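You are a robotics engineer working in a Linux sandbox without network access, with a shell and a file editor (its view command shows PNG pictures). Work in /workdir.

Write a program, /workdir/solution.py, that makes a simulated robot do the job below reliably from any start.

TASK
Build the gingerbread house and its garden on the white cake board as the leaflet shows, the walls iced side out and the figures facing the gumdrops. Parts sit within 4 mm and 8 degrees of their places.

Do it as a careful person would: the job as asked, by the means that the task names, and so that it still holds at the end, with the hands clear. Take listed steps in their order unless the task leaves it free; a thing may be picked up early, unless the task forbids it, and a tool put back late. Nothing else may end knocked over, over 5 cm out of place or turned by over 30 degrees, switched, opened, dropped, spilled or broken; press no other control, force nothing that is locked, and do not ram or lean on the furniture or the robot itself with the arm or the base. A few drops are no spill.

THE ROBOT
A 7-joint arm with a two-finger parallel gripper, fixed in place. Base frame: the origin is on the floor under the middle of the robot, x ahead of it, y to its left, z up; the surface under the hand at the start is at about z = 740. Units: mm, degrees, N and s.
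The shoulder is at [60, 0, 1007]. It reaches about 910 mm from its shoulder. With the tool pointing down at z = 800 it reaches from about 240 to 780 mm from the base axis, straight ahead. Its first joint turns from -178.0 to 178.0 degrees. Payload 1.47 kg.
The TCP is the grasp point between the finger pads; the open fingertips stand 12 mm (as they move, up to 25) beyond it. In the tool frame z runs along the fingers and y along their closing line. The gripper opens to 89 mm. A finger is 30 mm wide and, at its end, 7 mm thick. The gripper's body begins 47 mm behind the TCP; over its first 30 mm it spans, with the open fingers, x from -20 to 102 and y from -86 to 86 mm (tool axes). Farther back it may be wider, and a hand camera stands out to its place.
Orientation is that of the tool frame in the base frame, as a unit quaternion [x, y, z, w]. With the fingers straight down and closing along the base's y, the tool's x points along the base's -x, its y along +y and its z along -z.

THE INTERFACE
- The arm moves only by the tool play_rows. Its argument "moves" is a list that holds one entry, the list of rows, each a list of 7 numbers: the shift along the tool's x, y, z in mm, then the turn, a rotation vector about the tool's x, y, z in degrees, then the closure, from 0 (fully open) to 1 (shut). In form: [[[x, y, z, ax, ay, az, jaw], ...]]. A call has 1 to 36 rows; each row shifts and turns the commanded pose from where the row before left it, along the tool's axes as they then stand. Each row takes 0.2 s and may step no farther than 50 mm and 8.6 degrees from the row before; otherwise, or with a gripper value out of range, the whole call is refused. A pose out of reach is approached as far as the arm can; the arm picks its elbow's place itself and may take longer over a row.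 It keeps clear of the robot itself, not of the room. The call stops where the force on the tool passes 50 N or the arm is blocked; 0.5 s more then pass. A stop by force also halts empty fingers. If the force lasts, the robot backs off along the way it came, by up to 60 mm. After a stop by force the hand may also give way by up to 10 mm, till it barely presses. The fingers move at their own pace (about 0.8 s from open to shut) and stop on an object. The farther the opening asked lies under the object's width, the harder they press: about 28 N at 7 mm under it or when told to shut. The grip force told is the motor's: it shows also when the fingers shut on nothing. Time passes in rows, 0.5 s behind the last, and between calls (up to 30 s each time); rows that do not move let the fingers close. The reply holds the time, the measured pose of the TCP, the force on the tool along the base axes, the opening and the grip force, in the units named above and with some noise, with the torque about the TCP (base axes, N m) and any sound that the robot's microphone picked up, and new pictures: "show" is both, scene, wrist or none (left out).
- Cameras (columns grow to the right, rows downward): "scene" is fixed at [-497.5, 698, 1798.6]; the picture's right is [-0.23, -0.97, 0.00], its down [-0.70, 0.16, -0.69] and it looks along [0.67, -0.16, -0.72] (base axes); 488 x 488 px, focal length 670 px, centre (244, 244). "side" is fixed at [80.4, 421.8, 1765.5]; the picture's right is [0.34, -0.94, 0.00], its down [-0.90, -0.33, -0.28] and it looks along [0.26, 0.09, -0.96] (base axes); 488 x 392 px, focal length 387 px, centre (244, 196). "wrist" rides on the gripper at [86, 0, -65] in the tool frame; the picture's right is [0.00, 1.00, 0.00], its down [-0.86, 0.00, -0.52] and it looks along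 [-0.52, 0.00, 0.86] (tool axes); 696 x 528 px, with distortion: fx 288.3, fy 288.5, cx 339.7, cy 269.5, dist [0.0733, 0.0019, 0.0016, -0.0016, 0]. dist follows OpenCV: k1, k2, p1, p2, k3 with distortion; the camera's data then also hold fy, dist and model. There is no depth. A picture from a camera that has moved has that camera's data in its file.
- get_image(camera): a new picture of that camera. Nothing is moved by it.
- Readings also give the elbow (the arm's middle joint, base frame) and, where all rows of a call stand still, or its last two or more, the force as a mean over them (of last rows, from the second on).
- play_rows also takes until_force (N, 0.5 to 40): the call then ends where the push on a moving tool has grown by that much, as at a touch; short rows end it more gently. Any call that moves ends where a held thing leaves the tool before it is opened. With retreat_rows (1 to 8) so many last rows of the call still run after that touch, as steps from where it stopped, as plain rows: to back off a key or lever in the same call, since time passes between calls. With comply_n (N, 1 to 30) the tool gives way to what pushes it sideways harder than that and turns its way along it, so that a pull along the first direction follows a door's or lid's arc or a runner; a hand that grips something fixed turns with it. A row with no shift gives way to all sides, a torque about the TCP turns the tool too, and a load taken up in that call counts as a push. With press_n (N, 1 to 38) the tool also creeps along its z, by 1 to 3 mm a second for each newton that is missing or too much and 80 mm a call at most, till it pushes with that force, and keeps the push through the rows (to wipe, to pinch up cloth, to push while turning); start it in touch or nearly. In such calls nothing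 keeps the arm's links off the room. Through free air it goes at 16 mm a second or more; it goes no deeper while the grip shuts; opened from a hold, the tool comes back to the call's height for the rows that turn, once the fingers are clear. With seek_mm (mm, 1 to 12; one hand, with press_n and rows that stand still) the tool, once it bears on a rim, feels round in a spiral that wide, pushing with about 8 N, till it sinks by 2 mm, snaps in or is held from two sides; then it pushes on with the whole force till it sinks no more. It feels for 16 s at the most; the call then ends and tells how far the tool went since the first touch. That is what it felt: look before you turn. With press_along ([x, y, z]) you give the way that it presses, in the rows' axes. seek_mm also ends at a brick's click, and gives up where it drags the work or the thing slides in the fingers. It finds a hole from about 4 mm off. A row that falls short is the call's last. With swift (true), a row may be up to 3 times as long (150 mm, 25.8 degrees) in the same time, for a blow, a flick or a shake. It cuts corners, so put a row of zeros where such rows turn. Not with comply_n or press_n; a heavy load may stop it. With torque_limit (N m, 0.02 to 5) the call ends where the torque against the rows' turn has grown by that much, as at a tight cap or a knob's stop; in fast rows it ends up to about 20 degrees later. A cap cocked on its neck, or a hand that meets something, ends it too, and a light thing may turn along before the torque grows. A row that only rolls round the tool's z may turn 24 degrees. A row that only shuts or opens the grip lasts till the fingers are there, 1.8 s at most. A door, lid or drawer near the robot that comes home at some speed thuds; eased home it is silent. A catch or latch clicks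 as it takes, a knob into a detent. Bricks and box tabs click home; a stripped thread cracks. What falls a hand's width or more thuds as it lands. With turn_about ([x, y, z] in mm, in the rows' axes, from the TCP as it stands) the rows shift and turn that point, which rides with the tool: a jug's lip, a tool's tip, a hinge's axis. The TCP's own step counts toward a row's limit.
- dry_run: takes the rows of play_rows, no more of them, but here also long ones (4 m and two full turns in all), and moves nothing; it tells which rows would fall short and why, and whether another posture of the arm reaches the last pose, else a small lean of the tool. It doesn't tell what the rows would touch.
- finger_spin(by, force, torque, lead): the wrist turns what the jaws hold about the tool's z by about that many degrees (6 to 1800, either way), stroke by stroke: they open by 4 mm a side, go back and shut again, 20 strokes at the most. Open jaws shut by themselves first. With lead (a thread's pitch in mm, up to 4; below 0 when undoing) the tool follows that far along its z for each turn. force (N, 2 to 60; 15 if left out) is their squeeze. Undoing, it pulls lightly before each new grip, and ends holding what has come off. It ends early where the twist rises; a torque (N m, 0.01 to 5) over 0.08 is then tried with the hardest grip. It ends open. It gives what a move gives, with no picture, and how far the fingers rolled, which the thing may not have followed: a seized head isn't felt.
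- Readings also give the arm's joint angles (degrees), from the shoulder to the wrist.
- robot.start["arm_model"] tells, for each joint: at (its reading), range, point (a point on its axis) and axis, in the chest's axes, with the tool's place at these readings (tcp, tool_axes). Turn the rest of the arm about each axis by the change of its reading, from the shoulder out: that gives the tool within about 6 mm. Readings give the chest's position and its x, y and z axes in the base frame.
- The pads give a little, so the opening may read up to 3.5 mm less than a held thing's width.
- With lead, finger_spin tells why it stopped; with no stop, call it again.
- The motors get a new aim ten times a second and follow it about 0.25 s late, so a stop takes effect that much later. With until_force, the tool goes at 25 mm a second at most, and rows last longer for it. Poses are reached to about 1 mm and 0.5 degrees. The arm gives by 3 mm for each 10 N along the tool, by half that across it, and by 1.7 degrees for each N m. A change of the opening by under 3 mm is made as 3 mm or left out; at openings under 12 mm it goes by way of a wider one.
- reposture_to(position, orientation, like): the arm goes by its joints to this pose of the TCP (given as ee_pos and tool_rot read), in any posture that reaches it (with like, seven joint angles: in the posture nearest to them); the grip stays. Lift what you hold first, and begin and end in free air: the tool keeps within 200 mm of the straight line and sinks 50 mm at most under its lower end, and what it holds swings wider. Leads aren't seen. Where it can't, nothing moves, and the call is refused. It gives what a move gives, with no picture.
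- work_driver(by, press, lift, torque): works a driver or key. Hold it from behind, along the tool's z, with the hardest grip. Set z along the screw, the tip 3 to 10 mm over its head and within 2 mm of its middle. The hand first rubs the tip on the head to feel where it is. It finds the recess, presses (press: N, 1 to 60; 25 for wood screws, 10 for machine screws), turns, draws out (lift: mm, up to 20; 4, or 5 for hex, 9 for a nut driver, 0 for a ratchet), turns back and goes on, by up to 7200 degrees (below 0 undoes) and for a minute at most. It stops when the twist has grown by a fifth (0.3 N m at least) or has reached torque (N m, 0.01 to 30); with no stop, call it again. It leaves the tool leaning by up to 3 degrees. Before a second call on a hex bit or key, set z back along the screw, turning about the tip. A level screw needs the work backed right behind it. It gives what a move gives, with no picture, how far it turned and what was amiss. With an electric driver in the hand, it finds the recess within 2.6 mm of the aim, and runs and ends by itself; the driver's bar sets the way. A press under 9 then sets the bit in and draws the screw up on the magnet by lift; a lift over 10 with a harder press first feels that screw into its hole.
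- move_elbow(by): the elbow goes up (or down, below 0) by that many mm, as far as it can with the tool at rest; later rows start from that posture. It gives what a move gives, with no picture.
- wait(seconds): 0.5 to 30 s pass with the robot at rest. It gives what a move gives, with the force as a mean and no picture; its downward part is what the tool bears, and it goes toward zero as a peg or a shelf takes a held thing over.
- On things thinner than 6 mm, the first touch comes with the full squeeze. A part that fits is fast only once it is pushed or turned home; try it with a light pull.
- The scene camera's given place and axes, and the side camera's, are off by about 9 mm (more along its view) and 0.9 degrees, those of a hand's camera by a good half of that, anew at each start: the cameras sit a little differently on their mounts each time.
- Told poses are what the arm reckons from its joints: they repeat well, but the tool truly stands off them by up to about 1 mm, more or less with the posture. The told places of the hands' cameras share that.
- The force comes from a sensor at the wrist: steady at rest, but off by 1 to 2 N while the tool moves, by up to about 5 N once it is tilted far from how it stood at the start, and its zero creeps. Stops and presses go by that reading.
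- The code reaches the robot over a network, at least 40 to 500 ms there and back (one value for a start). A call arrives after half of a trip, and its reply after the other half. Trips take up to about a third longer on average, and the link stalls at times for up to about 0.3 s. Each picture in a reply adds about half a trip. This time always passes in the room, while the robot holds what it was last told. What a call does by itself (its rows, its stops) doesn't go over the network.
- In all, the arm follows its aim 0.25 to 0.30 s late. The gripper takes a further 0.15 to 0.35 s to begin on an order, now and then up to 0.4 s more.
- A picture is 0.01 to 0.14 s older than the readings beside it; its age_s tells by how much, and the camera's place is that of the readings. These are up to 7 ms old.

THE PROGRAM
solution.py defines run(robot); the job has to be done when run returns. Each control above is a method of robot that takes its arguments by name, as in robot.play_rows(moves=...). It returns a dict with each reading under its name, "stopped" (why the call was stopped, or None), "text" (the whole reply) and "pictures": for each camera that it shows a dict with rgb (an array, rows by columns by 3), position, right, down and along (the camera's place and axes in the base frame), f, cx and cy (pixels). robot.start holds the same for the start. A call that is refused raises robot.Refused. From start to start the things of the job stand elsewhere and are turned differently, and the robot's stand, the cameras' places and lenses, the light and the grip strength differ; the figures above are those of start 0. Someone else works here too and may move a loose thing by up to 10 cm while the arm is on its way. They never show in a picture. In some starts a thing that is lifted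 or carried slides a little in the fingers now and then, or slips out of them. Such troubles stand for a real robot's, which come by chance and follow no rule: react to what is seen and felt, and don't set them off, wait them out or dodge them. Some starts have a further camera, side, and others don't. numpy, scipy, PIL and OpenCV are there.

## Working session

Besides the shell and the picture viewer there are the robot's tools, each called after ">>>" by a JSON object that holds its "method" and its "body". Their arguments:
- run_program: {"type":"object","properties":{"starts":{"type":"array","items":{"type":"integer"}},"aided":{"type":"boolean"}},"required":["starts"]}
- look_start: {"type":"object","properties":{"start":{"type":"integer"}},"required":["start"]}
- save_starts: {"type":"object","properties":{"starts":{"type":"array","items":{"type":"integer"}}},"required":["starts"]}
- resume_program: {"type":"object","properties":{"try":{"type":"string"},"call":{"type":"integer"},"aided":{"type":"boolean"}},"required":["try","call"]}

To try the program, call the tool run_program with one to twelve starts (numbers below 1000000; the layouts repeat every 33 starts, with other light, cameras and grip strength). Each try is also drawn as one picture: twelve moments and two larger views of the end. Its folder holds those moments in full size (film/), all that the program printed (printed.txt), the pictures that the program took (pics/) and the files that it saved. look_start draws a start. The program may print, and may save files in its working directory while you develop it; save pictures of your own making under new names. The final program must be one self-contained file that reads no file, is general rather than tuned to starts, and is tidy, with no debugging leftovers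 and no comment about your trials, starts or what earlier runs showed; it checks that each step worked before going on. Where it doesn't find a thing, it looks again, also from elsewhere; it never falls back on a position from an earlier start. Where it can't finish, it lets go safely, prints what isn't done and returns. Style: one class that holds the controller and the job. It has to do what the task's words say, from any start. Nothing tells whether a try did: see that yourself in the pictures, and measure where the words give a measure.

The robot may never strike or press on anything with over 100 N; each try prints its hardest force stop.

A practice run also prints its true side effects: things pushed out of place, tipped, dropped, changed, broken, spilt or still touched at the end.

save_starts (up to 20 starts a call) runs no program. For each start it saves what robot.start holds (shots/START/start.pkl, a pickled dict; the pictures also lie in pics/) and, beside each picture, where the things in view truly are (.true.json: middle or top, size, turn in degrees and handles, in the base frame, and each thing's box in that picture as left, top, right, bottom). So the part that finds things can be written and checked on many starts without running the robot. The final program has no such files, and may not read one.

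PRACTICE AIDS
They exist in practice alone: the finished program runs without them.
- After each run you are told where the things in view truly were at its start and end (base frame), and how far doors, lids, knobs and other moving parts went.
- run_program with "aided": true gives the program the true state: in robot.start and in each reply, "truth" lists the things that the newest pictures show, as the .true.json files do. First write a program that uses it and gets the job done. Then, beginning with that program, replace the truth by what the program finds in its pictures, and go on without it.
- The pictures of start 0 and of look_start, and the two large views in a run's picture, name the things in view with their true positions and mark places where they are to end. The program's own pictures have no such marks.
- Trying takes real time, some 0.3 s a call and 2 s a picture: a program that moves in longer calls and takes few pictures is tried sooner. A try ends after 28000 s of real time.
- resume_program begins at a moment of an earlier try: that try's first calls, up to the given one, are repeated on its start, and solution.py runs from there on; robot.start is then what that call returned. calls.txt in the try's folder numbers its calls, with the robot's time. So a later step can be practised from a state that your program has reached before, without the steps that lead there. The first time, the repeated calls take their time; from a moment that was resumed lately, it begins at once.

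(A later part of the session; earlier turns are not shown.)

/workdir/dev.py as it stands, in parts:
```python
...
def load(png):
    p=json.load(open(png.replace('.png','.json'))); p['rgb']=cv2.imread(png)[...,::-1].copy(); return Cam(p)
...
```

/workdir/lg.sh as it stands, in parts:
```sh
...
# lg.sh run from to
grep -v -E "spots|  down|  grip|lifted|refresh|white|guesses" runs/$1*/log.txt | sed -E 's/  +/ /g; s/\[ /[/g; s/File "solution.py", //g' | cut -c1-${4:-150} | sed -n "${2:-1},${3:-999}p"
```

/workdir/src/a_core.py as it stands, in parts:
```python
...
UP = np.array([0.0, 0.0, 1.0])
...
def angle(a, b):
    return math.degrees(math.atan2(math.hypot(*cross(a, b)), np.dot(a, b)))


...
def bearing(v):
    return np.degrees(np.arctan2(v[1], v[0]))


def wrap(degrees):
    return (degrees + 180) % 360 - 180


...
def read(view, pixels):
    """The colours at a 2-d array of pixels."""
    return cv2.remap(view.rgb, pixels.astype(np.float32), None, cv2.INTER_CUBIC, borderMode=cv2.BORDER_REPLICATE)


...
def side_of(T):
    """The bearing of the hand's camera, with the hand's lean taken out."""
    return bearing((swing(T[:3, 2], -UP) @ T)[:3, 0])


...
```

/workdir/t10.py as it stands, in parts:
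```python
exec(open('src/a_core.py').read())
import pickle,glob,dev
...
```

```bash
cd /workdir && sed -n 275,511p runs/020_start2/log.txt | grep -v -E "refresh|  down|lifted" | sed -E 's/  +/ /g; s/\[ /[/g; s/File "solution.py", //g' | cut -c1-175 | sed -n 40,200p
```

```text
[136 354s] CHECK snowman [-0.34 0.23 -0.62] [0.04 -0.01 0.27] 0.87
[136 354s] == red gumdrop 0
[139 370s] gumdrop red gumdrop [185.81 -77.36 9.58] axis [-0.02 0.01 1. ] 0.79 next 0.65
[139 370s] grasp red gumdrop 4.01 side 120.0 tilt 0.0 span 289.18 room 6.41 [-0. 0. 21.46] (0, 1.389056132384076, True)
[140 374s] measure red gumdrop [407.8 -107.4 765.3] [0.05 0.06 -0.05] [0.85 -1.04 0. ] 0.84 (0.9587653629449384, 44)
[144 382s] grip 16.2 18.4 5.4
[144 382s] hold 0.74 [-0.02 0.09 -0.03] [-0.01 0. 0. ] loose 0.76 [0.15 0.11 -0.22] [-0.02 0.07 0. ] 5.4
[145 384s] place red gumdrop board side 90.0 tilt 0.06 room 3.44
[146 388s] hold 0.62 [0.11 -0.13 0.13] [0.01 0.01 -0. ] loose 0.68 [0.72 -0.08 -0.14] [0.01 0.39 -0. ] 5.4
[149 393s] laid [0.6 0.3 1.88] STOP [0.2, 0.1, 0.4]
[152 400s] CHECK red gumdrop [-0.3 -0.07 -0.91] [0.05 -1.97 -0. ] 0.83
[152 400s] == yellow gumdrop 0
[154 414s] gumdrop yellow gumdrop [251.18 -132.29 -5.58] axis [-0.26 0.23 -0.94] 0.83 next 0.68
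[154 414s] grasp yellow gumdrop 40.99 side 138.23 tilt 15.0 span 291.57 room 1.9 [-5. -0. 21.46] (46.0, -30, False)
[155 446s] measure yellow gumdrop [353.14 -173.09 750.23] [0.14 0.05 -0.08] [-0.69 0.74 0. ] 0.83 (0.8365456698048171, 46)
[159 453s] grip 16.2 18.4 5.9
[159 453s] hold 0.78 [0.02 0.02 0.04] [-0.01 0.02 0. ] loose 0.78 [-0.18 0.02 0.1 ] [-0.01 0.35 0.01] 5.9
[160 455s] place yellow gumdrop tray side 169.74 tilt 30.0 room 1.9
[161 459s] hold 0.65 [-0.15 0. -0.15] [0. -0.04 -0. ] loose 0.79 [-1.12 0.01 0.22] [0. 0.85 -0. ] 6.2
[164 464s] laid [-2.55 2.9 -1.81] STOP [0.2, 0.1, 0.1]
[166 468s] == yellow gumdrop 1
[168 481s] gumdrop yellow gumdrop [363.58 74.4 9.6 ] axis [-0.98 0.19 -0.08] 0.86 next 0.55
[168 481s] grasp yellow gumdrop 36.84 side 168.75 tilt 15.0 span 484.69 room 2.08 [-0. -0. 21.46] (32.97583859304092, -30, False)
[169 497s] measure yellow gumdrop [560.42 -284.77 765.24] [0.04 0.05 0.04] [-0.13 0.47 -0. ] 0.87 (0.9302665629120296, 46)
[173 504s] grip 16.2 18.7 6.5
[173 504s] hold 0.7 [0.21 0.13 0.2 ] [-0.01 0.02 0. ] loose 0.81 [0.77 0.1 -0.11] [-0.02 -0.18 -0. ] 6.5
[174 506s] place yellow gumdrop tray side 109.8 tilt 0.0 room 1.68
[175 510s] hold 0.73 [0.28 -0.03 0.28] [0. 0.04 -0. ] loose 0.83 [0.8 -0.05 0.1 ] [0.01 -0.31 -0.01] 7.2
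[178 515s] laid [-2.32 -0.35 0.28] STOP [0.2, 0.1, 0.7]
[180 519s] == yellow gumdrop 2
[182 530s] gumdrop yellow gumdrop [353.07 79.94 9.03] axis [-0.34 0.94 -0.03] 0.86 next 0.57
[182 530s] grasp yellow gumdrop 59.73 side 175.67 tilt 30.0 span 471.81 room 2.51 [9. -0. 21.46] (45, 0, False)
[183 540s] measure yellow gumdrop [565.8 -274.46 764.98] [0.02 0. 0.02] [0.49 0.78 0. ] 0.87 (0.9265286125929596, 35)
[187 548s] grip 16.2 22.4 15.8
[187 548s] hold 0.49 [0.02 0.03 0.02] [-0.01 0. 0.01] loose 0.46 [0.09 0.02 -0.01] [-0.01 0.19 0.01] 15.8
[188 550s] place yellow gumdrop tray side 149.85 tilt 0.0 room 1.76
[189 552s] hold 0.61 [-0.1 0.12 -0.1 ] [-0.01 -0.01 0.01] loose 0.61 [-0.19 0.11 -0.11] [-0.01 -0.37 0.01] 15.9
[194 560s] laid [-3.11 1.62 0.56] STOP [0.3, 0.1, 0.2]
[196 563s] == yellow gumdrop 3
[198 576s] gumdrop yellow gumdrop [352.05 78.4 8.77] axis [0.12 0.99 -0.02] 0.86 next 0.53
[198 576s] ERROR the hand can't get at it [' line 1163, in pick', ' line 1123, in measure', ' line 1097, in choose_grasp']
[198 576s] == yellow gumdrop 4
[200 593s] gumdrop yellow gumdrop [351.82 79. 8.48] axis [0.12 0.99 -0.03] 0.85 next 0.53
[200 593s] ERROR the hand can't get at it [' line 1163, in pick', ' line 1123, in measure', ' line 1097, in choose_grasp']
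[200 593s] == yellow gumdrop 5
[202 610s] gumdrop yellow gumdrop [352.09 78.73 8.76] axis [0.12 0.99 -0.04] 0.85 next 0.59
[202 610s] grasp yellow gumdrop 61.85 side 15.0 tilt 15.0 span 546.86 room 1.08 [5. -0. 21.46] (45, 0, False)
[203 620s] measure yellow gumdrop [563.93 -273.99 765.06] [0.01 0.09 0.11] [-0.98 0.45 -0. ] 0.83 (0.894701986514986, 46)
[207 628s] grip 16.2 22.4 16.4
[207 628s] hold 0.63 [0.04 -0.09 0.06] [0.02 0. -0.01] loose 0.68 [-0.59 -0.09 0.84] [0.02 0.08 -0.01] 16.4
[208 630s] place yellow gumdrop tray side -50.07 tilt 0.0 room 1.28
[209 633s] hold 0.67 [-0.07 -0.06 -0.05] [0.01 -0.01 -0. ] loose 0.7 [-0.73 -0.1 0.67] [0.02 -0.03 -0.01] 16.6
[219 647s] laid [-0.18 -0.17 -0.47] STOP [0.1, 0.3, 0.7]
[221 651s] == green gumdrop 0
[221 651s] elbow [10.2, 36.4, -46.0, 100.0, 30.8, 57.1, 92.2]
[221 652s] elbow [-4.0, 30.3, -27.8, 100.8, 17.3, 53.2, 100.6] ['out of reach, approached as far as the arm can: row 1']
[223 662s] gumdrop green gumdrop [416.72 -173.01 -7.19] axis [0.23 0.97 -0.02] 0.89 next 0.54
[223 662s] grasp green gumdrop 37.23 side 76.32 tilt 15.0 span 401.05 room 3.28 [5. 0. 21.46] (32.62179441593746, -30, False)
[224 682s] measure green gumdrop [311.88 -339.22 748.91] [0.06 0.07 0.05] [0.26 0.07 -0. ] 0.9 (0.9373532367285712, 46)
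[228 690s] grip 16.2 18.7 5.5
[228 690s] hold 0.6 [-0.05 -0.12 -0.08] [0.01 -0.02 -0.01] loose 0.75 [1.39 -0.13 -1.26] [0.02 -1.21 -0.01] 5.5
[229 692s] place green gumdrop tray side 49.83 tilt 0.0 room 1.73
[230 695s] hold 0.49 [0.05 -0.05 0.01] [0.01 -0.01 -0. ] loose 0.8 [1.54 -0.12 -1.08] [0.02 -1.21 -0.01] 5.2
[230 695s] SLID
[231 697s] hold 0.82 [0.09 -0.05 0.06] [0.01 -0.01 -0. ] loose 0.82 [0.25 -0.05 -0.06] [0.01 -0.4 -0. ] 5.3
[234 702s] laid [-2.84 -0.2 1.39] STOP [0.1, 0.6, 0.0]
[236 706s] == green gumdrop 1
[238 715s] gumdrop green gumdrop [347.23 35.79 8.25] axis [0.71 0.7 -0.05] 0.75 next 0.53
[238 715s] grasp green gumdrop 58.57 side 0.0 tilt 30.0 span 539.18 room 2.24 [9. 0. 21.46] (45, 0, False)
[239 725s] measure green gumdrop [520.72 -269.25 764.85] [-0.22 0.17 -0.12] [-0.67 -0.18 0. ] 0.79 (0.9247340086134309, 46)
[243 733s] grip 16.2 23.5 16.9
[243 733s] hold 0.0 [-0. 0. 0.] [0. 0. 0.] loose 0.0 [-0. 0. 0.] [0. 0. 0.] 16.9
[244 735s] place green gumdrop tray side 89.7 tilt 0.0 room 3.5
[245 739s] hold 0.53 [0.11 -0.07 0.1 ] [0.01 0.01 -0.01] loose 0.68 [0.82 -0.28 -0.14] [0.05 -0.95 -0.04] 16.6
[249 746s] laid [-0.19 -0. -0.34] STOP [0.2, 0.4, 0.6]
[251 749s] == green gumdrop 2
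[253 760s] gumdrop green gumdrop [354.73 49.9 8.75] axis [-0.74 0.67 0.01] 0.84 next 0.57
[253 760s] ERROR the hand can't get at it [' line 1163, in pick', ' line 1123, in measure', ' line 1097, in choose_grasp']
[254 766s] == green gumdrop 3
[256 778s] gumdrop green gumdrop [354.95 49.3 8.73] axis [-0.74 0.68 0.01] 0.8 next 0.58
[256 778s] ERROR the hand can't get at it [' line 1163, in pick', ' line 1123, in measure', ' line 1097, in choose_grasp']
[257 784s] == green gumdrop 4
[259 795s] gumdrop green gumdrop [354.46 49.51 8.76] axis [-0.74 0.67 -0.04] 0.84 next 0.63
[259 795s] ERROR the hand can't get at it [' line 1163, in pick', ' line 1123, in measure', ' line 1097, in choose_grasp']
[260 801s] == green gumdrop 5
[262 812s] gumdrop green gumdrop [354.38 49.6 8.63] axis [-0.74 0.68 0. ] 0.82 next 0.59
[262 812s] ERROR the hand can't get at it [' line 1163, in pick', ' line 1123, in measure', ' line 1097, in choose_grasp']
[263 818s] == orange gumdrop 0
[265 824s] gumdrop orange gumdrop [140.27 -29.9 -7.78] axis [0.93 0.36 -0.04] 0.79 next 0.48
[265 824s] ERROR the hand can't get at it [' line 1163, in pick', ' line 1123, in measure', ' line 1097, in choose_grasp']
[265 824s] == orange gumdrop 1
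[267 834s] gumdrop orange gumdrop [141.87 -29.54 -6.99] axis [0.93 0.36 -0.05] 0.79 next 0.51
[267 834s] ERROR the hand can't get at it [' line 1163, in pick', ' line 1123, in measure', ' line 1097, in choose_grasp']
[267 834s] == orange gumdrop 2
[269 845s] gumdrop orange gumdrop [141.6 -29.68 -6.67] axis [0.93 0.36 -0.02] 0.78 next 0.51
[269 845s] ERROR the hand can't get at it [' line 1163, in pick', ' line 1123, in measure', ' line 1097, in choose_grasp']
[269 845s] == orange gumdrop 3
[271 855s] gumdrop orange gumdrop [141.65 -29.46 -7.06] axis [0.93 0.36 -0.04] 0.76 next 0.45
[271 855s] ERROR the hand can't get at it [' line 1163, in pick', ' line 1123, in measure', ' line 1097, in choose_grasp']
[271 855s] == orange gumdrop 4
[273 866s] gumdrop orange gumdrop [141.73 -29.7 -6.79] axis [0.93 0.36 -0.07] 0.78 next 0.48
[273 866s] ERROR the hand can't get at it [' line 1163, in pick', ' line 1123, in measure', ' line 1097, in choose_grasp']
[274 871s] == orange gumdrop 5
[276 878s] gumdrop orange gumdrop [141.75 -29.67 -7.01] axis [0.93 0.37 -0.03] 0.79 next 0.48
[276 878s] ERROR the hand can't get at it [' line 1163, in pick', ' line 1123, in measure', ' line 1097, in choose_grasp']
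[276 878s] == purple gumdrop 0
[278 892s] gumdrop purple gumdrop [370.41 -6.59 9.7 ] axis [0. 0. 1.] 0.88 next 0.66
[278 892s] grasp purple gumdrop 3.94 side 150.0 tilt 0.0 span 435.57 room 6.15 [-0. -0. 21.46] (0, -0.20151493035023132, True)
[279 898s] measure purple gumdrop [479.32 -291.59 765.38] [-0.03 0.07 0.06] [0.98 -0.66 0. ] 0.87 (0.8862125983962407, 44)
[283 905s] grip 16.2 18.4 4.5
[283 905s] hold 0.72 [0.05 0.21 0.06] [-0.02 0. 0. ] loose 0.72 [-0.07 0.2 0.23] [-0.03 -0.11 0. ] 4.5
[284 907s] place purple gumdrop board side 90.0 tilt 1.43 room 2.88
[284 907s] tight way -3.39 11.41
[285 912s] hold 0.63 [-0.06 0.04 -0.08] [-0. -0. 0.] loose 0.66 [0.12 0.06 -0.28] [-0.01 0.17 0. ] 3.7
[288 918s] laid [-0.38 -0.23 -1.16] STOP [0.1, 0.9, 0.6]
[291 925s] CHECK purple gumdrop [0.37 -0.69 -0.75] [-0.22 0.5 0. ] 0.89
```

```bash
cd /workdir && for s in 1 9; do echo start $s; grep -A22 "== back left post 0" runs/020_start$s/log.txt | sed -E 's/  +/ /g; s/\[ /[/g' | cut -c1-170; done; grep -h "peck" runs/020_start[129]/log.txt | sed -E 's/  +/ /g; s/\[ /[/g' | head -40; grep -A10 "== back left post 0" runs/020_start8/log.txt | cut -c1-150; sed -n 152,156p runs/020_start8/log.txt | cut -c1-150; cat show.py; ls runs/020_start8 runs/020_start8/pics | head -30
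```

```text
start 1
[143 404s] == back left post 0
[143 404s] grasp back left post 2.2 side 116.37 tilt 0.0 span 502.94 room 8.38 [-0. -0. 56.88] 
[144 408s] refresh tray [-0.37 -0.74 0.05] [-0. 0. 0.01] 0.93
[145 411s] measure back left post [390.57 -471.96 744.8 ] [-0.06 -0.19 -0.7 ] [-0.18 0.36 -0. ] 0.75 (0.8304021216207618, 63)
[147 416s] down [0.17 -0.62 -0.11] None [-0.2, -0.5, -0.1]
[149 419s] grip 9.7 12.0 11.0
[149 419s] hold 0.0 [0. 0. -0.] [-0. 0. 0.] loose 0.39 [-0.31 -0.05 -0.64] [-0. 0.14 0. ] 11.0
[150 421s] lifted [-0.12 0.53 0.21] [-0.07 0.03 -0.04] 11.2 [-0.2, 0.0, -0.6]
[150 421s] place back left post board side 150.0 tilt 0.03 room 8.74
[151 427s] truth short candy stick [-0.12 -0.05 -0.59]
[151 427s] hold 0.38 [-0.07 -0.01 -0.05] [0.01 -0.04 0. ] loose 0.48 [-0.73 0.02 -1.34] [-0.01 0.35 0. ] 10.8
[151 427s] refresh board [0.41 -0.3 -0.23] [0.01 -0. -0.11] 0.93
[156 436s] peck [0. 0.] [-0.09 -0.18] 4.56 free [0.0, -0.4, -0.2]
[157 439s] seated [0.19 -0.2 -0.36] None [-0.2, -0.3, -0.1]
[160 445s] refresh board [-0.06 0.15 -0.01] [0. -0. 0.01] 0.96
[160 445s] CHECK back left post [0.25 1.07 -1.18] [1.21 0.42 -0. ] 0.25
[160 445s] == back left post 1
[160 445s] FIND back left post
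start 9
[133 376s] == back left post 0
[133 376s] grasp back left post 1.78 side 75.13 tilt 0.0 span 480.2 room 20.98 [-0. -0. 56.88] 
[134 380s] refresh tray [0.09 0.07 0.01] [-0. -0. -0.05] 0.94
[135 384s] measure back left post [604.85 102.2 744.22] [0.06 -0.35 -0.54] [-0.11 0.28 -0. ] 0.75 (0.7891423195367235, 63)
[137 388s] down [-0.85 0.64 -0.6 ] None [0.3, -0.7, 1.0]
[140 392s] grip 9.7 12.0 11.6
[140 392s] hold 0.71 [-0.09 0.07 -0.12] [-0.02 0.01 0. ] loose 0.71 [-0.59 0.06 0.1 ] [-0.03 -0.39 0. ] 11.6
[141 394s] lifted [0.64 0.16 0.99] [-0.16 0.43 -0.12] 10.5 [0.1, -0.7, 0.5]
[141 394s] place back left post board side 150.0 tilt 0.43 room 8.32
[142 400s] truth short candy stick [-0.02 -0.75 -0.58]
[142 400s] hold 0.55 [-0.08 0.03 -0.08] [-0.03 -0.02 0. ] loose 0.45 [-0.72 0.01 0.2 ] [-0.02 -1. 0. ] 10.9
[142 400s] refresh board [-0.06 -0.13 -0.21] [0. -0. 0.04] 0.96
[148 410s] peck [0. 0.] [0.11 0.08] 4.87 free [0.4, -0.4, 0.6]
[149 413s] seated [0.06 -0.5 -0.07] STOP [0.5, -0.7, 1.1]
[152 419s] refresh board [-0.28 0.45 0.18] [0.01 -0.02 0.02] 0.93
[152 419s] CHECK back left post [0.15 -0.73 -0. ] [-0.24 -0.02 0. ] 0.4
[152 419s] == back right post 0
[152 419s] grasp back right post 1.98 side -179.98 tilt 0.0 span 520.37 room 9.24 [0. -0. 56.88] 
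[154 430s] refresh tray [-0.48 -0.53 -0.55] [-0. -0. -0.02] 0.95
[156 440s] measure back right post [638.74 136.76 744.02] [-0.01 0.61 -0.2 ] [0.16 -0.05 -0. ] 0.69 (0.7801570423221303, 62)
[158 445s] down [0.28 -0.84 -0.71] None [0.1, -0.3, 0.9]
[161 449s] grip 9.7 12.0 10.7
[161 449s] hold 0.65 [0.04 0.04 0.07] [-0. -0.01 -0. ] loose 0.65 [-0.05 0.04 0.16] [0. -0.03 -0. ] 10.7
[29 101s] peck [0. 0.] [0.01 0.16] 5.37 free [0.3, -0.1, -0.7]
[47 146s] peck [0. 0.] [0.15 0.36] 6.26 free [0.2, 0.0, -0.7]
[66 200s] peck [0. 0.] [-0.1 -0.07] 3.72 free [0.0, -0.2, -0.3]
[86 259s] peck [0. 0.] [0.23 -0.1 ] -0.54 STOP [-0.3, 0.0, -0.4]
[91 267s] peck [0. 0.2] [0.03 0.46] 2.76 STOP [-0.1, -0.2, -0.2]
[156 436s] peck [0. 0.] [-0.09 -0.18] 4.56 free [0.0, -0.4, -0.2]
[29 102s] peck [0. 0.] [0.4 0.12] 5.42 free [-0.1, 0.3, -0.4]
[95 258s] peck [0. 0.] [-0.24 0.07] 3.68 free [0.2, 0.5, -0.2]
[112 298s] peck [0. 0.] [-0.28 0.08] 3.72 free [0.3, 0.3, 0.1]
[128 338s] peck [0. 0.] [-0.17 0.27] 2.01 STOP [0.2, 0.3, 0.0]
[131 343s] peck [0. -0.4] [-0.13 -0.36] 2.91 free [0.2, 0.3, -0.1]
[27 91s] peck [0. 0.] [0.05 0.12] 4.89 free [0.2, 0.0, 0.0]
[46 143s] peck [0. 0.] [-0.37 0.28] 5.63 free [0.4, -0.7, 0.0]
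[66 198s] peck [0. 0.] [0.1 -0.27] 5.14 free [0.3, -0.2, 0.3]
[86 255s] peck [0. 0.] [0.11 -0.09] 4.26 free [0.5, -0.3, 0.2]
[148 410s] peck [0. 0.] [0.11 0.08] 4.87 free [0.4, -0.4, 0.6]
[167 466s] peck [0. 0.] [-0.07 -0.18] 4.42 free [0.9, -0.5, 1.0]
[186 514s] peck [0. 0.] [0.06 -0.22] 4.72 free [-0.1, 0.0, 0.5]
[146 398s] == back left post 0
[146 398s]   grasp back left post 1.98 side 75.84 tilt 0.0 span 467.33 room 11.02 [-0.   -0.   56.88] 
[147 402s]   refresh tray [-0.11  0.66 -0.22] [ 0.    0.   -0.04] 0.94
[148 405s]   measure back left post [582.8  140.73 745.12] [-0.77 -0.08 -0.18] [0.01 0.86 0.  ] 0.79 (0.8615504137194535, 62)
[150 410s]   down [-0.86  0.44 -1.01] None [0.4, 0.4, 0.1]
[152 414s]   grip 9.7 12.1 6.0
[152 414s]   hold 0.0 [-0. -0.  0.] [-0.  0. -0.] loose 0.0 [-0. -0.  0.] [-0.  0. -0.] 6.0
[153 416s]   lifted [0.5  0.15 0.  ] [ 0.19 -0.03  0.07] 5.7 [0.5, 0.5, -0.2]
[153 416s]   place back left post board side 150.0 tilt 0.03 room 7.95
[154 422s]     truth short candy stick [0.29 0.1  0.12]
[154 422s]   hold 0.53 [0.04 0.   0.06] [-0.03 -0.01 -0.  ] loose 0.4 [-0.25  0.01  0.24] [-0.04 -0.69 -0.  ] 5.7
[154 422s]   refresh board [-0.84  2.03  1.09] [-0.    0.01 -0.06] 0.84
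[159 431s]   peck [0. 0.] [0.12 0.18] 1.46 STOP [0.4, 0.3, 0.1]
[163 437s]   peck [-0.2 -0.2] [-0.39 -0.11] 1.36 STOP [0.3, 0.4, 0.2]
[170 448s]   peck [ 0.4 -0.2] [ 0.25 -0.11] 1.26 STOP [0.4, 0.1, 0.2]
[173 453s]   peck [-0.2  0.6] [-0.13  0.43] 1.36 STOP [0.6, 0.2, 0.5]
"""show.py run name-filter [max] : draws the fits"""
import sys,pickle,glob,cv2,numpy as np
run=glob.glob(f'runs/{sys.argv[1]}*')[0]; d=pickle.load(open(run+'/dump.pkl','rb'))
flt=sys.argv[2].split(','); lo,hi=(map(int,sys.argv[3].split('-')) if len(sys.argv)>3 else (0,1e9)); S=int(sys.argv[4]) if len(sys.argv)>4 else 400
tiles=[]
for f in d['fits']:
    if not any(k in f['name'] for k in flt) or not lo<=f['call']<=hi: continue
    for v in f['views']:
        im=cv2.imread(sorted(glob.glob(f"{run}/pics/*_{v['camera']}.png"))[v['number']])
        if im is None: print('no',v['number']); continue
        m=v['model']; m=m[(m[:,0]>0)&(m[:,1]>0)&(m[:,0]<im.shape[1])&(m[:,1]<im.shape[0])]
        c=(m.min(0)+m.max(0))/2; h=max((m.max(0)-m.min(0)).max()/2*1.15,30); k=S/2/h
        M=np.array([[k,0,S/2-k*c[0]],[0,k,S/2-k*c[1]]]); t=cv2.warpAffine(im,M,(S,S),flags=cv2.INTER_CUBIC); t=(255*(t/255.)**.75).astype('u1')
        for pts,col in ((m,(255,255,0)),(v['pixels'],(255,0,255))):
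            for p in (pts-c)*k+S/2: cv2.circle(t,(int(p[0]*8),int(p[1]*8)),6,col,-1,cv2.LINE_AA,3)
        cv2.putText(t,f"{f['name']} c{f['call']} v{v['number']} {f['score']:.2f}",(3,14),0,.5,(0,255,255)); tiles.append(t)
print(len(tiles)); n=1600//S; tiles=tiles[:n*n]; tiles+=[tiles[0]*0]*(-len(tiles)%n)
cv2.imwrite('v/a.png',np.vstack([np.hstack(tiles[i:i+n]) for i in range(0,len(tiles),n)]))
runs/020_start8:
calls.txt
dump.pkl
film
film.png
log.txt
pics
printed.txt
solution.py

runs/020_start8/pics:
000_scene.json
000_scene.png
000_side.json
000_side.png
000_wrist.json
000_wrist.png
003_wrist.json
003_wrist.png
004_wrist.json
004_wrist.png
006_wrist.json
006_wrist.png
007_wrist.json
007_wrist.png
009_wrist.json
009_wrist.png
011_wrist.json
011_wrist.png
012_wrist.json
```

```bash
cd /workdir && grep -E "refresh board|CHECK|seated|slid in|laid|OFF|STOP [a-z]" runs/020_start8/log.txt | sed -E 's/  +/ /g; s/\[ /[/g' | cut -c1-130; python show.py 020_start8 board 154-210 800
```

```text
[34 103s] refresh board [0.01 0.26 0.13] [0. 0.03 0.03] 0.96
[41 116s] slid in True [1.66 0.25 3.51] [-0.2, 0.3, -0.3]
[42 118s] seated [0.31 0.6 -0.09] None [-0.1, 0.5, 0.4]
[45 131s] refresh board [0.02 -0.24 -0.1 ] [0.02 0.02 -0.03] 0.96
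[45 131s] CHECK door gable [0.48 1.18 -0.9 ] [0.61 -0.1 0.14] 0.86
[53 156s] refresh board [-0.31 0.2 0.26] [-0. 0.03 0.04] 0.97
[58 166s] slid in True [-1.66 0.24 2.56] [-0.1, -0.1, -0.7]
[59 169s] seated [0.22 -0.67 -1.05] STOP [0.0, -0.1, -0.2]
[62 177s] refresh board [0.09 0.04 -0.18] [-0. -0. -0.03] 0.96
[62 177s] CHECK back gable [0.2 0.24 -1.22] [0.35 -0.01 -0.02] 0.89
[70 200s] refresh board [0.28 0.06 0.02] [-0.01 -0. 0.02] 0.95
[73 211s] refresh board [0.44 1.88 0.68] [-0. 0. -0.02] 0.72
[77 219s] seated [0.17 -0.09 1.25] STOP [0.2, 0.4, -0.5]
[80 226s] refresh board [-0.46 -2.01 -0.81] [-0.01 -0.03 -0.02] 0.96
[80 226s] CHECK left wall [0.01 0.07 -0.76] [-0.28 -0.58 -0.59] 0.92
[90 259s] refresh board [0.12 0.12 -0.15] [-0.01 -0. 0.04] 0.96
[93 270s] refresh board [-0.11 -0.19 0.11] [0. -0. -0.01] 0.87
[97 279s] seated [0.42 -0. -0.93] None [0.1, 0.4, 0.3]
[100 286s] refresh board [-0.17 0.08 -0.03] [-0.03 0. -0.05] 0.92
[100 286s] CHECK right wall [-0. 0.09 -0.71] [0.02 0.1 0.15] 0.91
[108 308s] refresh board [0.15 0. 0.04] [0.01 -0. 0.05] 0.97
[112 316s] laid [0.57 -0.11 -0.67] STOP [0.6, 0.2, -0.4]
[115 324s] refresh board [0. 0.05 -0.06] [0.01 -0. -0. ] 0.97
[115 324s] CHECK right roof slab [0.71 -0.06 -0.33] [0.1 0.13 0.23] 0.85
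[123 345s] refresh board [0.12 -0.19 -0.07] [0. 0. -0.11] 0.9
[126 351s] laid [-0.05 0.84 0.92] STOP [0.1, 0.5, -0.4]
[129 359s] refresh board [-0.18 0.32 0.12] [0.01 -0. 0.08] 0.89
[129 359s] CHECK left roof slab [-0.73 -0.11 -0.11] [-0.01 -0.34 0.24] 0.95
[139 384s] refresh board [0.12 -0.01 -0.04] [-0.01 -0. 0.02] 0.9
[140 386s] refresh board [-0.18 -0.21 0.05] [-0.01 0. -0. ] 0.89
[143 391s] laid [-0.27 -0.04 1.86] STOP [0.3, 0.0, 0.3]
[146 398s] refresh board [0.18 0.02 0.09] [-0.02 0. -0. ] 0.91
[146 398s] CHECK ridge stick [-0.97 0.35 0.36] [-0. 0.54 0.21] 0.73
[154 422s] refresh board [-0.84 2.03 1.09] [-0. 0.01 -0.06] 0.84
[209 506s] refresh board [0.03 0.47 0.29] [0.01 0. 0.04] 0.85
[266 594s] refresh board [-0.12 -0.12 0.01] [0.01 0. -0.03] 0.84
[312 668s] refresh board [0.05 0.11 0.03] [0.01 0. 0.02] 0.84
2
```

View /workdir/v/a.png

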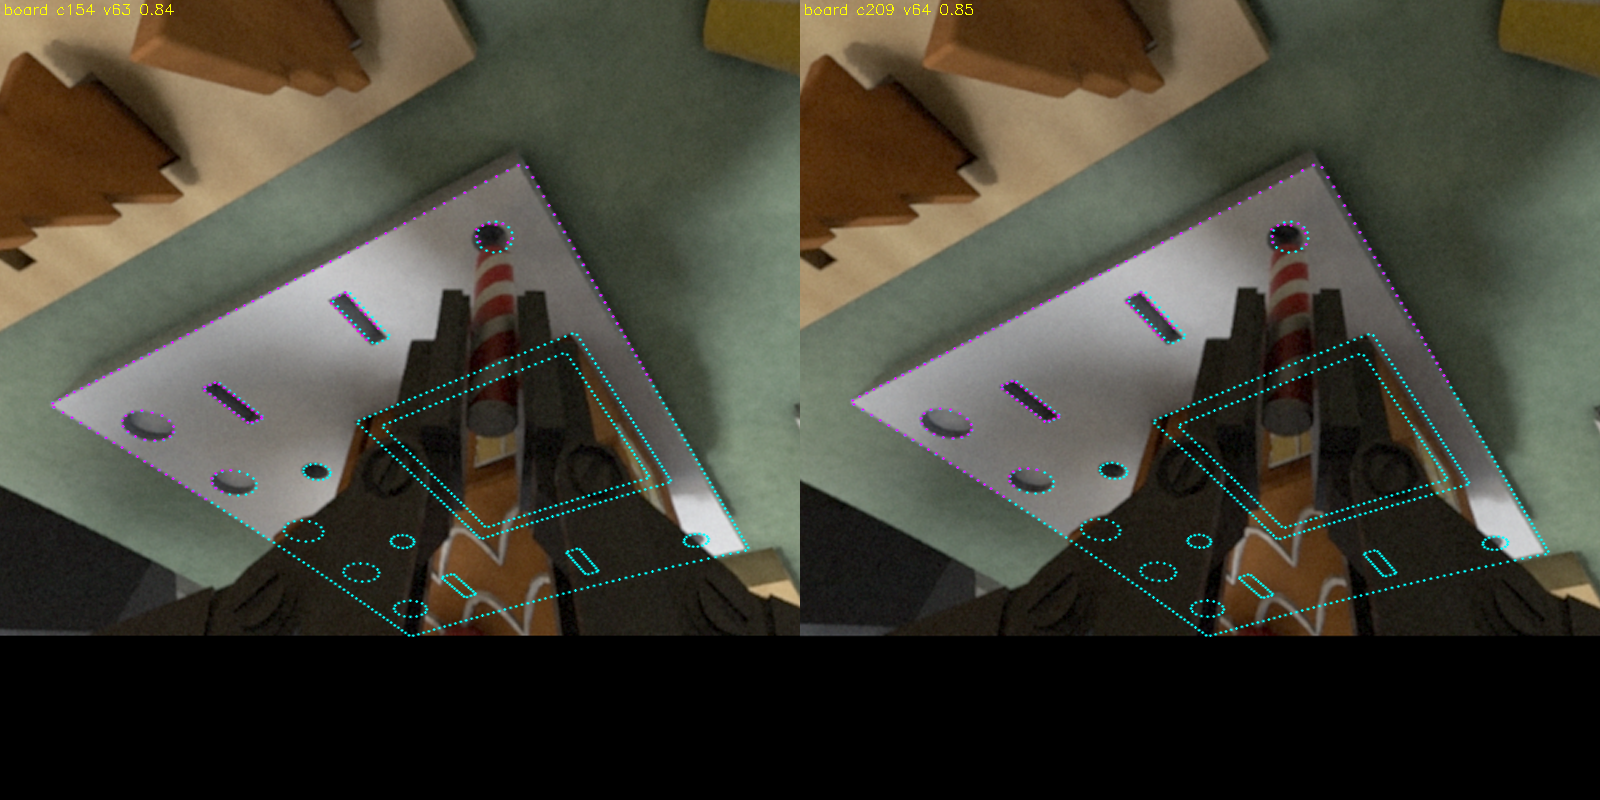

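```bash
cd /workdir && cat > t20.py <<'E'
import pickle,sys,numpy as np
exec(open('src/a_core.py').read())
np.set_printoptions(suppress=True,precision=0,linewidth=200)
d=pickle.load(open(f'runs/{sys.argv[1]}/dump.pkl','rb'))
lo,hi=int(sys.argv[2]),int(sys.argv[3])
prev=None;pt=0
for c,t,T,j,*r in d['trail']:
    if lo<=c<=hi and (prev is None or np.abs(np.subtract(j,prev)).max()>8):
        hub=T[:3,3]-247*T[:3,2]-(60,0,1007)
        print(c,round(t),'dt',round(t-pt,1),T[:3,3],'hub r',round(norm(hub[:2])),'z',round(hub[2]),'b',round(bearing(hub)),'tw',round(wrap(side_of(T)-bearing(hub))),'lean',round(angle(T[:3,2],-UP)),np.array(j))
    prev=j;pt=t
E
python t20.py 020_start2 0 45; sed -n 18,62p runs/020_start2/log.txt | grep -E "==|elbow|ERROR|STOP |unwound|grasp|place" | cut -c1-200
```

```text
1 7 dt 6.6 [ 458.  -66. 1061.] hub r 403 z 301 b -9 tw -90 lean 0 [-83. -34.  56. 116.  28.  85.  65.]
2 12 dt 5.8 [ 451.   61. 1159.] hub r 313 z 384 b 11 tw -11 lean 20 [-14. -32.  17. 120.   8.  71.   1.]
3 16 dt 3.3 [ 639.  -94. 1164.] hub r 504 z 389 b -11 tw 11 lean 20 [-19.   8.  10.  82.   2.  71. -10.]
4 19 dt 3.5 [ 429. -209. 1164.] hub r 352 z 389 b -36 tw 36 lean 20 [-28. -23.  -6. 113.   9.  73. -35.]
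5 24 dt 4.7 [ 429.  372. 1169.] hub r 468 z 394 b 52 tw -53 lean 20 [-46. -18.  83.  89.   6.  78.  39.]
7 34 dt 7.2 [485.  78. 897.] hub r 432 z 137 b 10 tw 116 lean 0 [  29.   -2.  -18.  132.   -1.   50. -115.]
8 37 dt 3.2 [462.  18. 853.] hub r 373 z 60 b -15 tw 86 lean 30 [  22.   -4.  -30.  145.   44.   41. -114.]
9 40 dt 3.3 [516.  93. 916.] hub r 507 z 152 b 12 tw 9 lean 10 [ 35.  10. -24. 112.   3.  68. -11.]
10 44 dt 3.4 [438. 117. 858.] hub r 348 z 75 b 32 tw -71 lean 25 [ 38.  -9. -13. 150. -45.  36. 100.]
11 47 dt 3.4 [484.  83. 896.] hub r 433 z 136 b 11 tw -116 lean 0 [ 32.  -2. -21. 131.  -1.  51. 116.]
12 50 dt 2.6 [471. 146. 862.] hub r 471 z 69 b 35 tw -114 lean 30 [ 42.  10. -10. 124. -30.  61. 130.]
13 54 dt 3.8 [593. -70. 964.] hub r 533 z 190 b 2 tw -92 lean 20 [ 25.  14. -27. 104. -15.  64.  95.]
14 56 dt 2.4 [420. -97. 965.] hub r 360 z 190 b -2 tw -88 lean 20 [ 23. -22. -25. 138. -32.  66. 105.]
15 59 dt 2.6 [ 426. -298.  966.] hub r 423 z 191 b -30 tw -60 lean 20 [ 16. -10. -47. 128. -31.  52.  77.]
16 61 dt 2.6 [ 606. -310.  965.] hub r 591 z 190 b -22 tw -68 lean 20 [  8.  30. -40.  89.   1.  58.  62.]
17 71 dt 9.9 [498. 392. 931.] hub r 545 z 163 b 46 tw 126 lean 15 [  42.   18.    4.  104.  -16.   50. -118.]
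19 81 dt 8.2 [524. 413. 906.] hub r 621 z 146 b 42 tw -124 lean 0 [ 65.  36. -32.  82.  19.  67. 113.]
26 96 dt 4.3 [474.  79. 873.] hub r 422 z 113 b 11 tw -101 lean 0 [ 64.  -2. -53. 135.  -2.  46. 102.]
33 111 dt 2.1 [475.  78. 906.] hub r 421 z 146 b 10 tw -100 lean 0 [ 66.  -8. -54. 133.  -8.  52. 107.]
34 114 dt 3.0 [431. 110. 885.] hub r 343 z 117 b 9 tw -129 lean 15 [ 57. -22. -46. 151.  -8.  34. 138.]
35 122 dt 8.6 [543. 361. 929.] hub r 551 z 162 b 40 tw 89 lean 14 [ 164.  -40. -110.   99.  -53.   63.  -59.]
36 125 dt 2.8 [566. 412. 930.] hub r 604 z 162 b 43 tw 137 lean 15 [ 175.  -56. -104.   83.  -69.   79. -106.]
37 128 dt 2.7 [572. 410. 926.] hub r 615 z 160 b 42 tw 87 lean 12 [175. -71. -88.  78. -83.  92. -55.]
38 130 dt 2.6 [570. 406. 962.] hub r 611 z 196 b 42 tw 87 lean 12 [175. -62. -93.  77. -74.  90. -57.]
[16 61s] == door gable 0
[16 61s]   grasp door gable 1.55 side -0.27 tilt 0.0 span 553.0 room 18.5 [  0.    -0.   106.03] 
[25 92s]   place door gable board side 0.0 tilt 0.06 room 25.0
[34 114s] == back gable 0
[34 114s]   grasp back gable 1.58 side -0.24 tilt 0.0 span 606.46 room 25.0 [  0.    -0.   106.03] 
[37 128s] STOP None ['out of reach, approached as far as the arm can: row 8 (row 8: joint 1 at its end (1 is at the shoulder); short by 2.0 mm and 7.0 degrees)']
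[37 128s] ERROR a move was cut short: out of reach ['  File "solution.py", line 629, in travel', '  File "solution.py", line 595, in move', '  File "solution.py", line 585, in play']
[37 128s] == back gable 1
[37 128s] elbow [175.1, -70.9, -88.0, 78.4, -83.3, 92.0, -54.6]
[37 129s] elbow [175.3, -66.4, -93.3, 78.4, -78.0, 88.0, -55.2] ['out of reach, approached as far as the arm can: row 1']
[38 130s] STOP None ['out of reach, approached as far as the arm can: row 2 (row 2: joint 1 at its end (1 is at the shoulder); short by 36.0 mm and 0.0 degrees)']
[38 130s] ERROR a move was cut short: out of reach ['  File "solution.py", line 629, in travel', '  File "solution.py", line 595, in move', '  File "solution.py", line 585, in play']
[38 130s] == back gable 2
[38 130s] elbow [175.3, -62.4, -92.9, 76.7, -74.1, 89.6, -56.9]
[38 132s] elbow [175.3, -62.5, -92.9, 76.7, -74.1, 89.6, -56.9] ['out of reach, approached as far as the arm can: row 1']
[39 133s] STOP None ['out of reach, approached as far as the arm can: row 1 (row 1: joint 1 at its end (1 is at the shoulder); short by 24.0 mm and 0.0 degrees)']
[39 133s] ERROR a move was cut short: out of reach ['  File "solution.py", line 629, in travel', '  File "solution.py", line 595, in move', '  File "solution.py", line 585, in play']
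[39 133s] == back gable 3
[39 133s] elbow [175.5, -61.5, -92.4, 75.7, -73.4, 90.7, -56.9]
[39 134s] elbow [175.5, -61.5, -92.4, 75.7, -73.4, 90.7, -57.0] ['out of reach, approached as far as the arm can: row 1']
[40 135s] STOP None ['out of reach, approached as far as the arm can: row 1 (row 1: joint 1 at its end (1 is at the shoulder); short by 22.0 mm and 0.0 degrees)']
[40 135s] ERROR a move was cut short: out of reach ['  File "solution.py", line 629, in travel', '  File "solution.py", line 595, in move', '  File "solution.py", line 585, in play']
[40 135s] == left wall 0
[40 135s] elbow [175.5, -60.7, -91.9, 74.9, -72.7, 91.6, -57.6]
[40 136s] elbow [175.6, -60.7, -91.9, 74.8, -72.7, 91.6, -57.6] ['out of reach, approached as far as the arm can: row 1']
```

```bash
cd /workdir && python - <<'E'
import pickle
s=pickle.load(open('shots/2/start.pkl','rb'))
print(s['arm_model']); print(s['text'][:1500]); print(s.keys())
E
python t20.py 020_start2 76 300 | cut -c1-130 | head -70
```

```text
{'at': [-97.61, -52.84, 66.01, 124.47, 46.95, 85.7, 131.35], 'range': [[-175.0, 175.0], [-116.0, 118.0], [-175.0, 175.0], [-3.0, 181.0], [-175.0, 175.0], [-95.0, 178.0], [-175.0, 175.0]], 'point': [[60.0, 0.0, 0.0], [60.0, 0.0, 0.0], [90.9, 231.5, 177.0], [136.8, 212.3, 194.0], [407.9, -9.2, 221.2], [407.9, -9.2, 221.2], [458.2, -66.2, 124.3]], 'axis': [[0.0, 0.0, 1.0], [0.9912, -0.1325, 0.0], [0.1056, 0.79, 0.604], [0.4761, 0.4931, -0.7281], [0.66, -0.7475, -0.0746], [0.7497, 0.6618, 0.0008], [0.0009, 0.0002, -1.0]], 'slides': [False, False, False, False, False, False, False], 'tcp': [458.4, -66.1, -25.5], 'tool_axes': [[-1.0, -0.0015, -0.0009], [-0.0015, 1.0, 0.0002], [0.0009, 0.0002, -1.0]]}
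time: 0.0
ee_pos: [458.6, -65.8, 981.3]
tool_rot: [-0.001, 1.0, 0.0, 0.0]
wrist_force: [0.0, 0.0, 0.0]
moment: [0.0, 0.0, 0.0]
finger_gap: 88.7
grip_force: 0.0
joint angles: [-97.6, -52.8, 66.0, 124.5, 46.9, 85.7, 131.4]
elbow: [136.9, 211.9, 1201.0]
chest position: [-0.0, -0.1, 1007.1]
chest axes: [[1.0, 0.0004, 0.0], [-0.0004, 1.0, 0.0], [0.0, 0.0, 1.0]]
dict_keys(['stopped', 'text', 'time', 'ee_pos', 'tool_rot', 'wrist_force', 'moment', 'finger_gap', 'grip_force', 'joint angles', 'elbow', 'chest position', 'chest axes', 'pictures', 'arm_model'])
85 236 dt 6.7 [588. 229. 848.] hub r 541 z 80 b 29 tw 121 lean 15 [  27.   23.   -0.  110.  -19.   40. -109.]
86 239 dt 3.6 [595. 278. 873.] hub r 603 z 113 b 27 tw 63 lean 0 [ 31.  31.  -4.  90.   2.  59. -64.]
92 252 dt 3.3 [510. -23. 840.] hub r 451 z 80 b -3 tw 93 lean 0 [ 10.   7. -13. 131.   2.  42. -95.]
93 255 dt 2.4 [510. -33. 833.] hub r 458 z 69 b -10 tw 100 lean 10 [   4.   10.  -12.  129.   17.   44. -111.]
96 262 dt 3.6 [510. -24. 822.] hub r 451 z 62 b -3 tw 93 lean 0 [ 10.  10. -13. 132.   3.  39. -96.]
99 268 dt 2.2 [509. -23. 873.] hub r 450 z 113 b -3 tw 93 lean 0 [ 14.   4. -18. 129.   1.  47. -94.]
100 271 dt 2.8 [480. -63. 849.] hub r 387 z 81 b -1 tw 121 lean 15 [  13.   -2.  -18.  144.  -24.   32. -105.]
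101 275 dt 4.6 [386. 271. 840.] hub r 406 z 72 b 48 tw 102 lean 15 [ 34.   1.  11. 140. -25.  37. -86.]
102 279 dt 3.7 [390. 320. 863.] hub r 460 z 103 b 44 tw 46 lean 0 [ 33.   6.  11. 128.  -2.  46. -45.]
108 291 dt 2.5 [433. 170. 831.] hub r 410 z 71 b 24 tw 65 lean 0 [ 22.   2.   3. 140.   0.  38. -66.]
109 293 dt 2.2 [434. 178. 823.] hub r 433 z 59 b 31 tw 59 lean 10 [ 25.   6.   4. 135. -13.  44. -51.]
113 302 dt 3.6 [434. 172. 813.] hub r 411 z 53 b 25 tw 66 lean 0 [ 21.   4.   4. 140.  -0.  35. -66.]
116 307 dt 2.2 [434. 171. 864.] hub r 411 z 104 b 25 tw 66 lean 0 [ 21.  -2.   4. 138.   0.  44. -66.]
117 310 dt 3.2 [403. 122. 872.] hub r 327 z 103 b 28 tw 122 lean 15 [  22.  -17.    2.  154.  -20.   36. -110.]
118 313 dt 3.0 [386. 371. 841.] hub r 486 z 73 b 56 tw 94 lean 15 [ 36.  15.  19. 122. -28.  46. -76.]
119 317 dt 3.7 [391. 420. 864.] hub r 535 z 104 b 52 tw 38 lean 0 [ 36.  20.  17. 110.  -7.  52. -33.]
125 332 dt 4.9 [435. -14. 832.] hub r 376 z 72 b -2 tw 92 lean 0 [ 10.  -5. -12. 147.  -2.  38. -91.]
126 334 dt 2.3 [435. -22. 824.] hub r 381 z 61 b -10 tw 100 lean 10 [   8.   -2.  -16.  146.   15.   39. -109.]
132 346 dt 3.6 [435. -15. 814.] hub r 376 z 54 b -2 tw 93 lean 0 [ 10.  -2. -12. 148.  -0.  34. -93.]
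135 352 dt 2.2 [434. -15. 866.] hub r 374 z 106 b -2 tw 93 lean 0 [ 10. -10. -12. 145.  -2.  44. -91.]
136 354 dt 2.6 [413. -67. 835.] hub r 359 z 75 b -11 tw 131 lean 0 [   9.   -8.  -20.  150.   -4.   38. -128.]
137 363 dt 8.9 [421. -85. 820.] hub r 358 z 52 b -23 tw -97 lean 15 [-10.  -4.  -8. 150.  26.  34.  80.]
139 370 dt 6.4 [352. -95. 805.] hub r 308 z 45 b -18 tw 48 lean 0 [  2. -13. -21. 161.  -9.  32. -41.]
140 374 dt 3.9 [ 408. -107.  842.] hub r 364 z 82 b -17 tw 47 lean 0 [  4.  -9. -21. 149.  -5.  40. -43.]
142 379 dt 3.4 [ 408. -108.  787.] hub r 364 z 27 b -17 tw 47 lean 0 [  4.   1. -22. 151.   1.  28. -48.]
146 388 dt 3.9 [394. 178. 806.] hub r 379 z 46 b 28 tw -28 lean 0 [ 17.   0.  11. 147.  -0.  33.  28.]
151 397 dt 2.2 [394. 179. 841.] hub r 379 z 81 b 28 tw -28 lean 0 [ 17.  -5.  11. 146.   1.  39.  27.]
152 400 dt 3.2 [344. 174. 814.] hub r 389 z 46 b 36 tw 24 lean 15 [ 21.  -1.  14. 144.  -8.  50. -19.]
153 407 dt 7.2 [ 364. -151.  803.] hub r 342 z 34 b -37 tw -83 lean 15 [-21.  -5. -12. 154.  26.  34.  66.]
154 414 dt 6.9 [ 338. -197.  804.] hub r 339 z 36 b -25 tw 85 lean 15 [-12.  -6. -18. 154. -30.  34. -65.]
155 446 dt 31.7 [ 360. -165.  824.] hub r 361 z 56 b -19 tw 67 lean 15 [ -8.  -6. -14. 149. -23.  44. -53.]
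157 451 dt 3.6 [ 360. -165.  770.] hub r 361 z 1 b -19 tw 67 lean 15 [ -9.   4. -14. 151. -25.  33. -50.]
161 459 dt 3.8 [ 560. -279.  809.] hub r 625 z 15 b -40 tw 120 lean 30 [ -33.   42.   -9.   85.   33.   73. -135.]
167 475 dt 7.3 [ 575. -249.  821.] hub r 569 z 52 b -32 tw -88 lean 15 [  3.  37. -41. 101.  46.  59.  61.]
168 481 dt 6.2 [ 516. -253.  815.] hub r 555 z 46 b -23 tw 53 lean 15 [ -1.  29. -26. 107.   0.  55. -56.]
169 497 dt 16.0 [ 562. -279.  841.] hub r 558 z 73 b -23 tw 102 lean 15 [ -7.  27. -20. 106.  -8.  45. -98.]
175 510 dt 3.2 [ 562. -272.  810.] hub r 570 z 50 b -28 tw 49 lean 0 [ -9.  32. -23. 103.  16.  48. -59.]
181 524 dt 5.3 [ 575. -249.  820.] hub r 571 z 52 b -32 tw -88 lean 15 [  1.  36. -38. 100.  44.  59.  62.]
182 530 dt 6.2 [ 516. -252.  816.] hub r 557 z 47 b -23 tw 53 lean 15 [ -2.  29. -25. 106.  -1.  55. -54.]
183 540 dt 9.7 [ 566. -272.  843.] hub r 536 z 49 b -16 tw 102 lean 30 [  3.  27. -26. 111. -29.  40. -84.]
189 552 dt 2.5 [ 557. -280.  810.] hub r 570 z 50 b -29 tw 90 lean 0 [-20.  30. -10. 104.   7.  47. -94.]
197 570 dt 6.5 [ 575. -249.  821.] hub r 571 z 53 b -32 tw -88 lean 15 [ -4.  34. -32. 101.  40.  57.  64.]
198 576 dt 6.0 [ 516. -254.  816.] hub r 558 z 48 b -24 tw 53 lean 15 [ -8.  28. -19. 106.  -4.  56. -52.]
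199 587 dt 11.0 [ 577. -251.  819.] hub r 574 z 51 b -32 tw -88 lean 15 [ -4.  35. -32. 100.  40.  57.  64.]
200 593 dt 6.2 [ 517. -255.  814.] hub r 559 z 45 b -24 tw 53 lean 15 [ -8.  29. -19. 106.  -4.  56. -53.]
201 604 dt 11.5 [ 578. -250.  819.] hub r 575 z 51 b -32 tw -88 lean 15 [ -4.  35. -32. 100.  40.  57.  64.]
202 610 dt 6.0 [ 518. -254.  814.] hub r 559 z 45 b -23 tw 53 lean 15 [ -7.  29. -20. 106.  -4.  55. -53.]
203 620 dt 9.7 [ 564. -275.  842.] hub r 620 z 73 b -33 tw -42 lean 15 [-12.  39. -28.  85.  28.  74.  27.]
209 633 dt 3.1 [ 565. -269.  810.] hub r 573 z 50 b -28 tw -112 lean 0 [  9.  40. -44. 101.  34.  54.  91.]
222 655 dt 4.6 [ 334. -324.  803.] hub r 418 z 35 b -58 tw -92 lean 15 [-17.  10. -38. 138.  36.  38.  67.]
223 662 dt 7.0 [ 288. -351.  804.] hub r 428 z 36 b -49 tw 78 lean 15 [-20.  10. -32. 137. -15.  38. -69.]
224 682 dt 20.0 [ 312. -339.  825.] hub r 473 z 57 b -48 tw 35 lean 15 [-18.  14. -33. 126.  -2.  54. -35.]
230 695 dt 3.3 [ 518. -266.  811.] hub r 530 z 51 b -30 tw -10 lean 0 [ -6.  26. -25. 114.  15.  44.  -1.]
237 709 dt 3.5 [ 535. -245.  821.] hub r 533 z 53 b -34 tw -86 lean 15 [ -4.  27. -31. 111.  37.  52.  63.]
238 715 dt 6.2 [ 475. -250.  816.] hub r 519 z 47 b -25 tw 55 lean 15 [ -9.  22. -18. 116.  -8.  52. -51.]
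239 725 dt 9.4 [ 521. -273.  843.] hub r 607 z 50 b -41 tw -49 lean 30 [-20.  38. -27.  88.  37.  82.  32.]
245 739 dt 3.8 [ 511. -269.  812.] hub r 525 z 52 b -31 tw 31 lean 0 [-12.  24. -20. 115.  11.  44. -39.]
252 754 dt 4.8 [ 536. -246.  821.] hub r 536 z 53 b -34 tw -86 lean 15 [ -5.  27. -30. 110.  36.  53.  63.]
253 760 dt 6.0 [ 476. -250.  816.] hub r 519 z 47 b -25 tw 55 lean 15 [ -8.  22. -19. 116.  -7.  52. -52.]
255 772 dt 5.5 [ 549. -254.  820.] hub r 553 z 52 b -34 tw -86 lean 15 [ -7.  30. -29. 106.  37.  54.  63.]
256 778 dt 6.1 [ 490. -258.  813.] hub r 535 z 45 b -25 tw 55 lean 15 [-10.  24. -17. 112.  -7.  53. -52.]
258 789 dt 5.6 [ 549. -254.  819.] hub r 551 z 50 b -34 tw -86 lean 15 [ -7.  30. -28. 106.  37.  54.  64.]
259 795 dt 6.0 [ 490. -258.  814.] hub r 535 z 46 b -25 tw 55 lean 15 [-11.  24. -16. 112.  -7.  53. -52.]
261 806 dt 5.5 [ 549. -254.  819.] hub r 553 z 51 b -34 tw -86 lean 15 [ -7.  30. -29. 106.  37.  54.  64.]
262 812 dt 6.0 [ 490. -258.  814.] hub r 536 z 46 b -25 tw 55 lean 15 [-12.  24. -15. 112.  -8.  53. -51.]
264 821 dt 3.1 [368. -89. 803.] hub r 383 z 35 b -18 tw -12 lean 15 [ -3.   0. -15. 146.   4.  49.   9.]
265 824 dt 3.3 [387. -60. 815.] hub r 383 z 47 b -4 tw 34 lean 15 [  3.  -2.  -9. 145. -12.  49. -27.]
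266 831 dt 6.5 [370. -88. 802.] hub r 385 z 33 b -18 tw -12 lean 15 [ -4.   0. -14. 145.   5.  49.   9.]
267 834 dt 3.6 [388. -60. 814.] hub r 385 z 46 b -4 tw 34 lean 15 [  2.  -1.  -8. 145. -12.  49. -27.]
268 841 dt 6.7 [369. -88. 802.] hub r 384 z 34 b -18 tw -12 lean 15 [ -4.   0. -14. 146.   4.  49.   9.]
```

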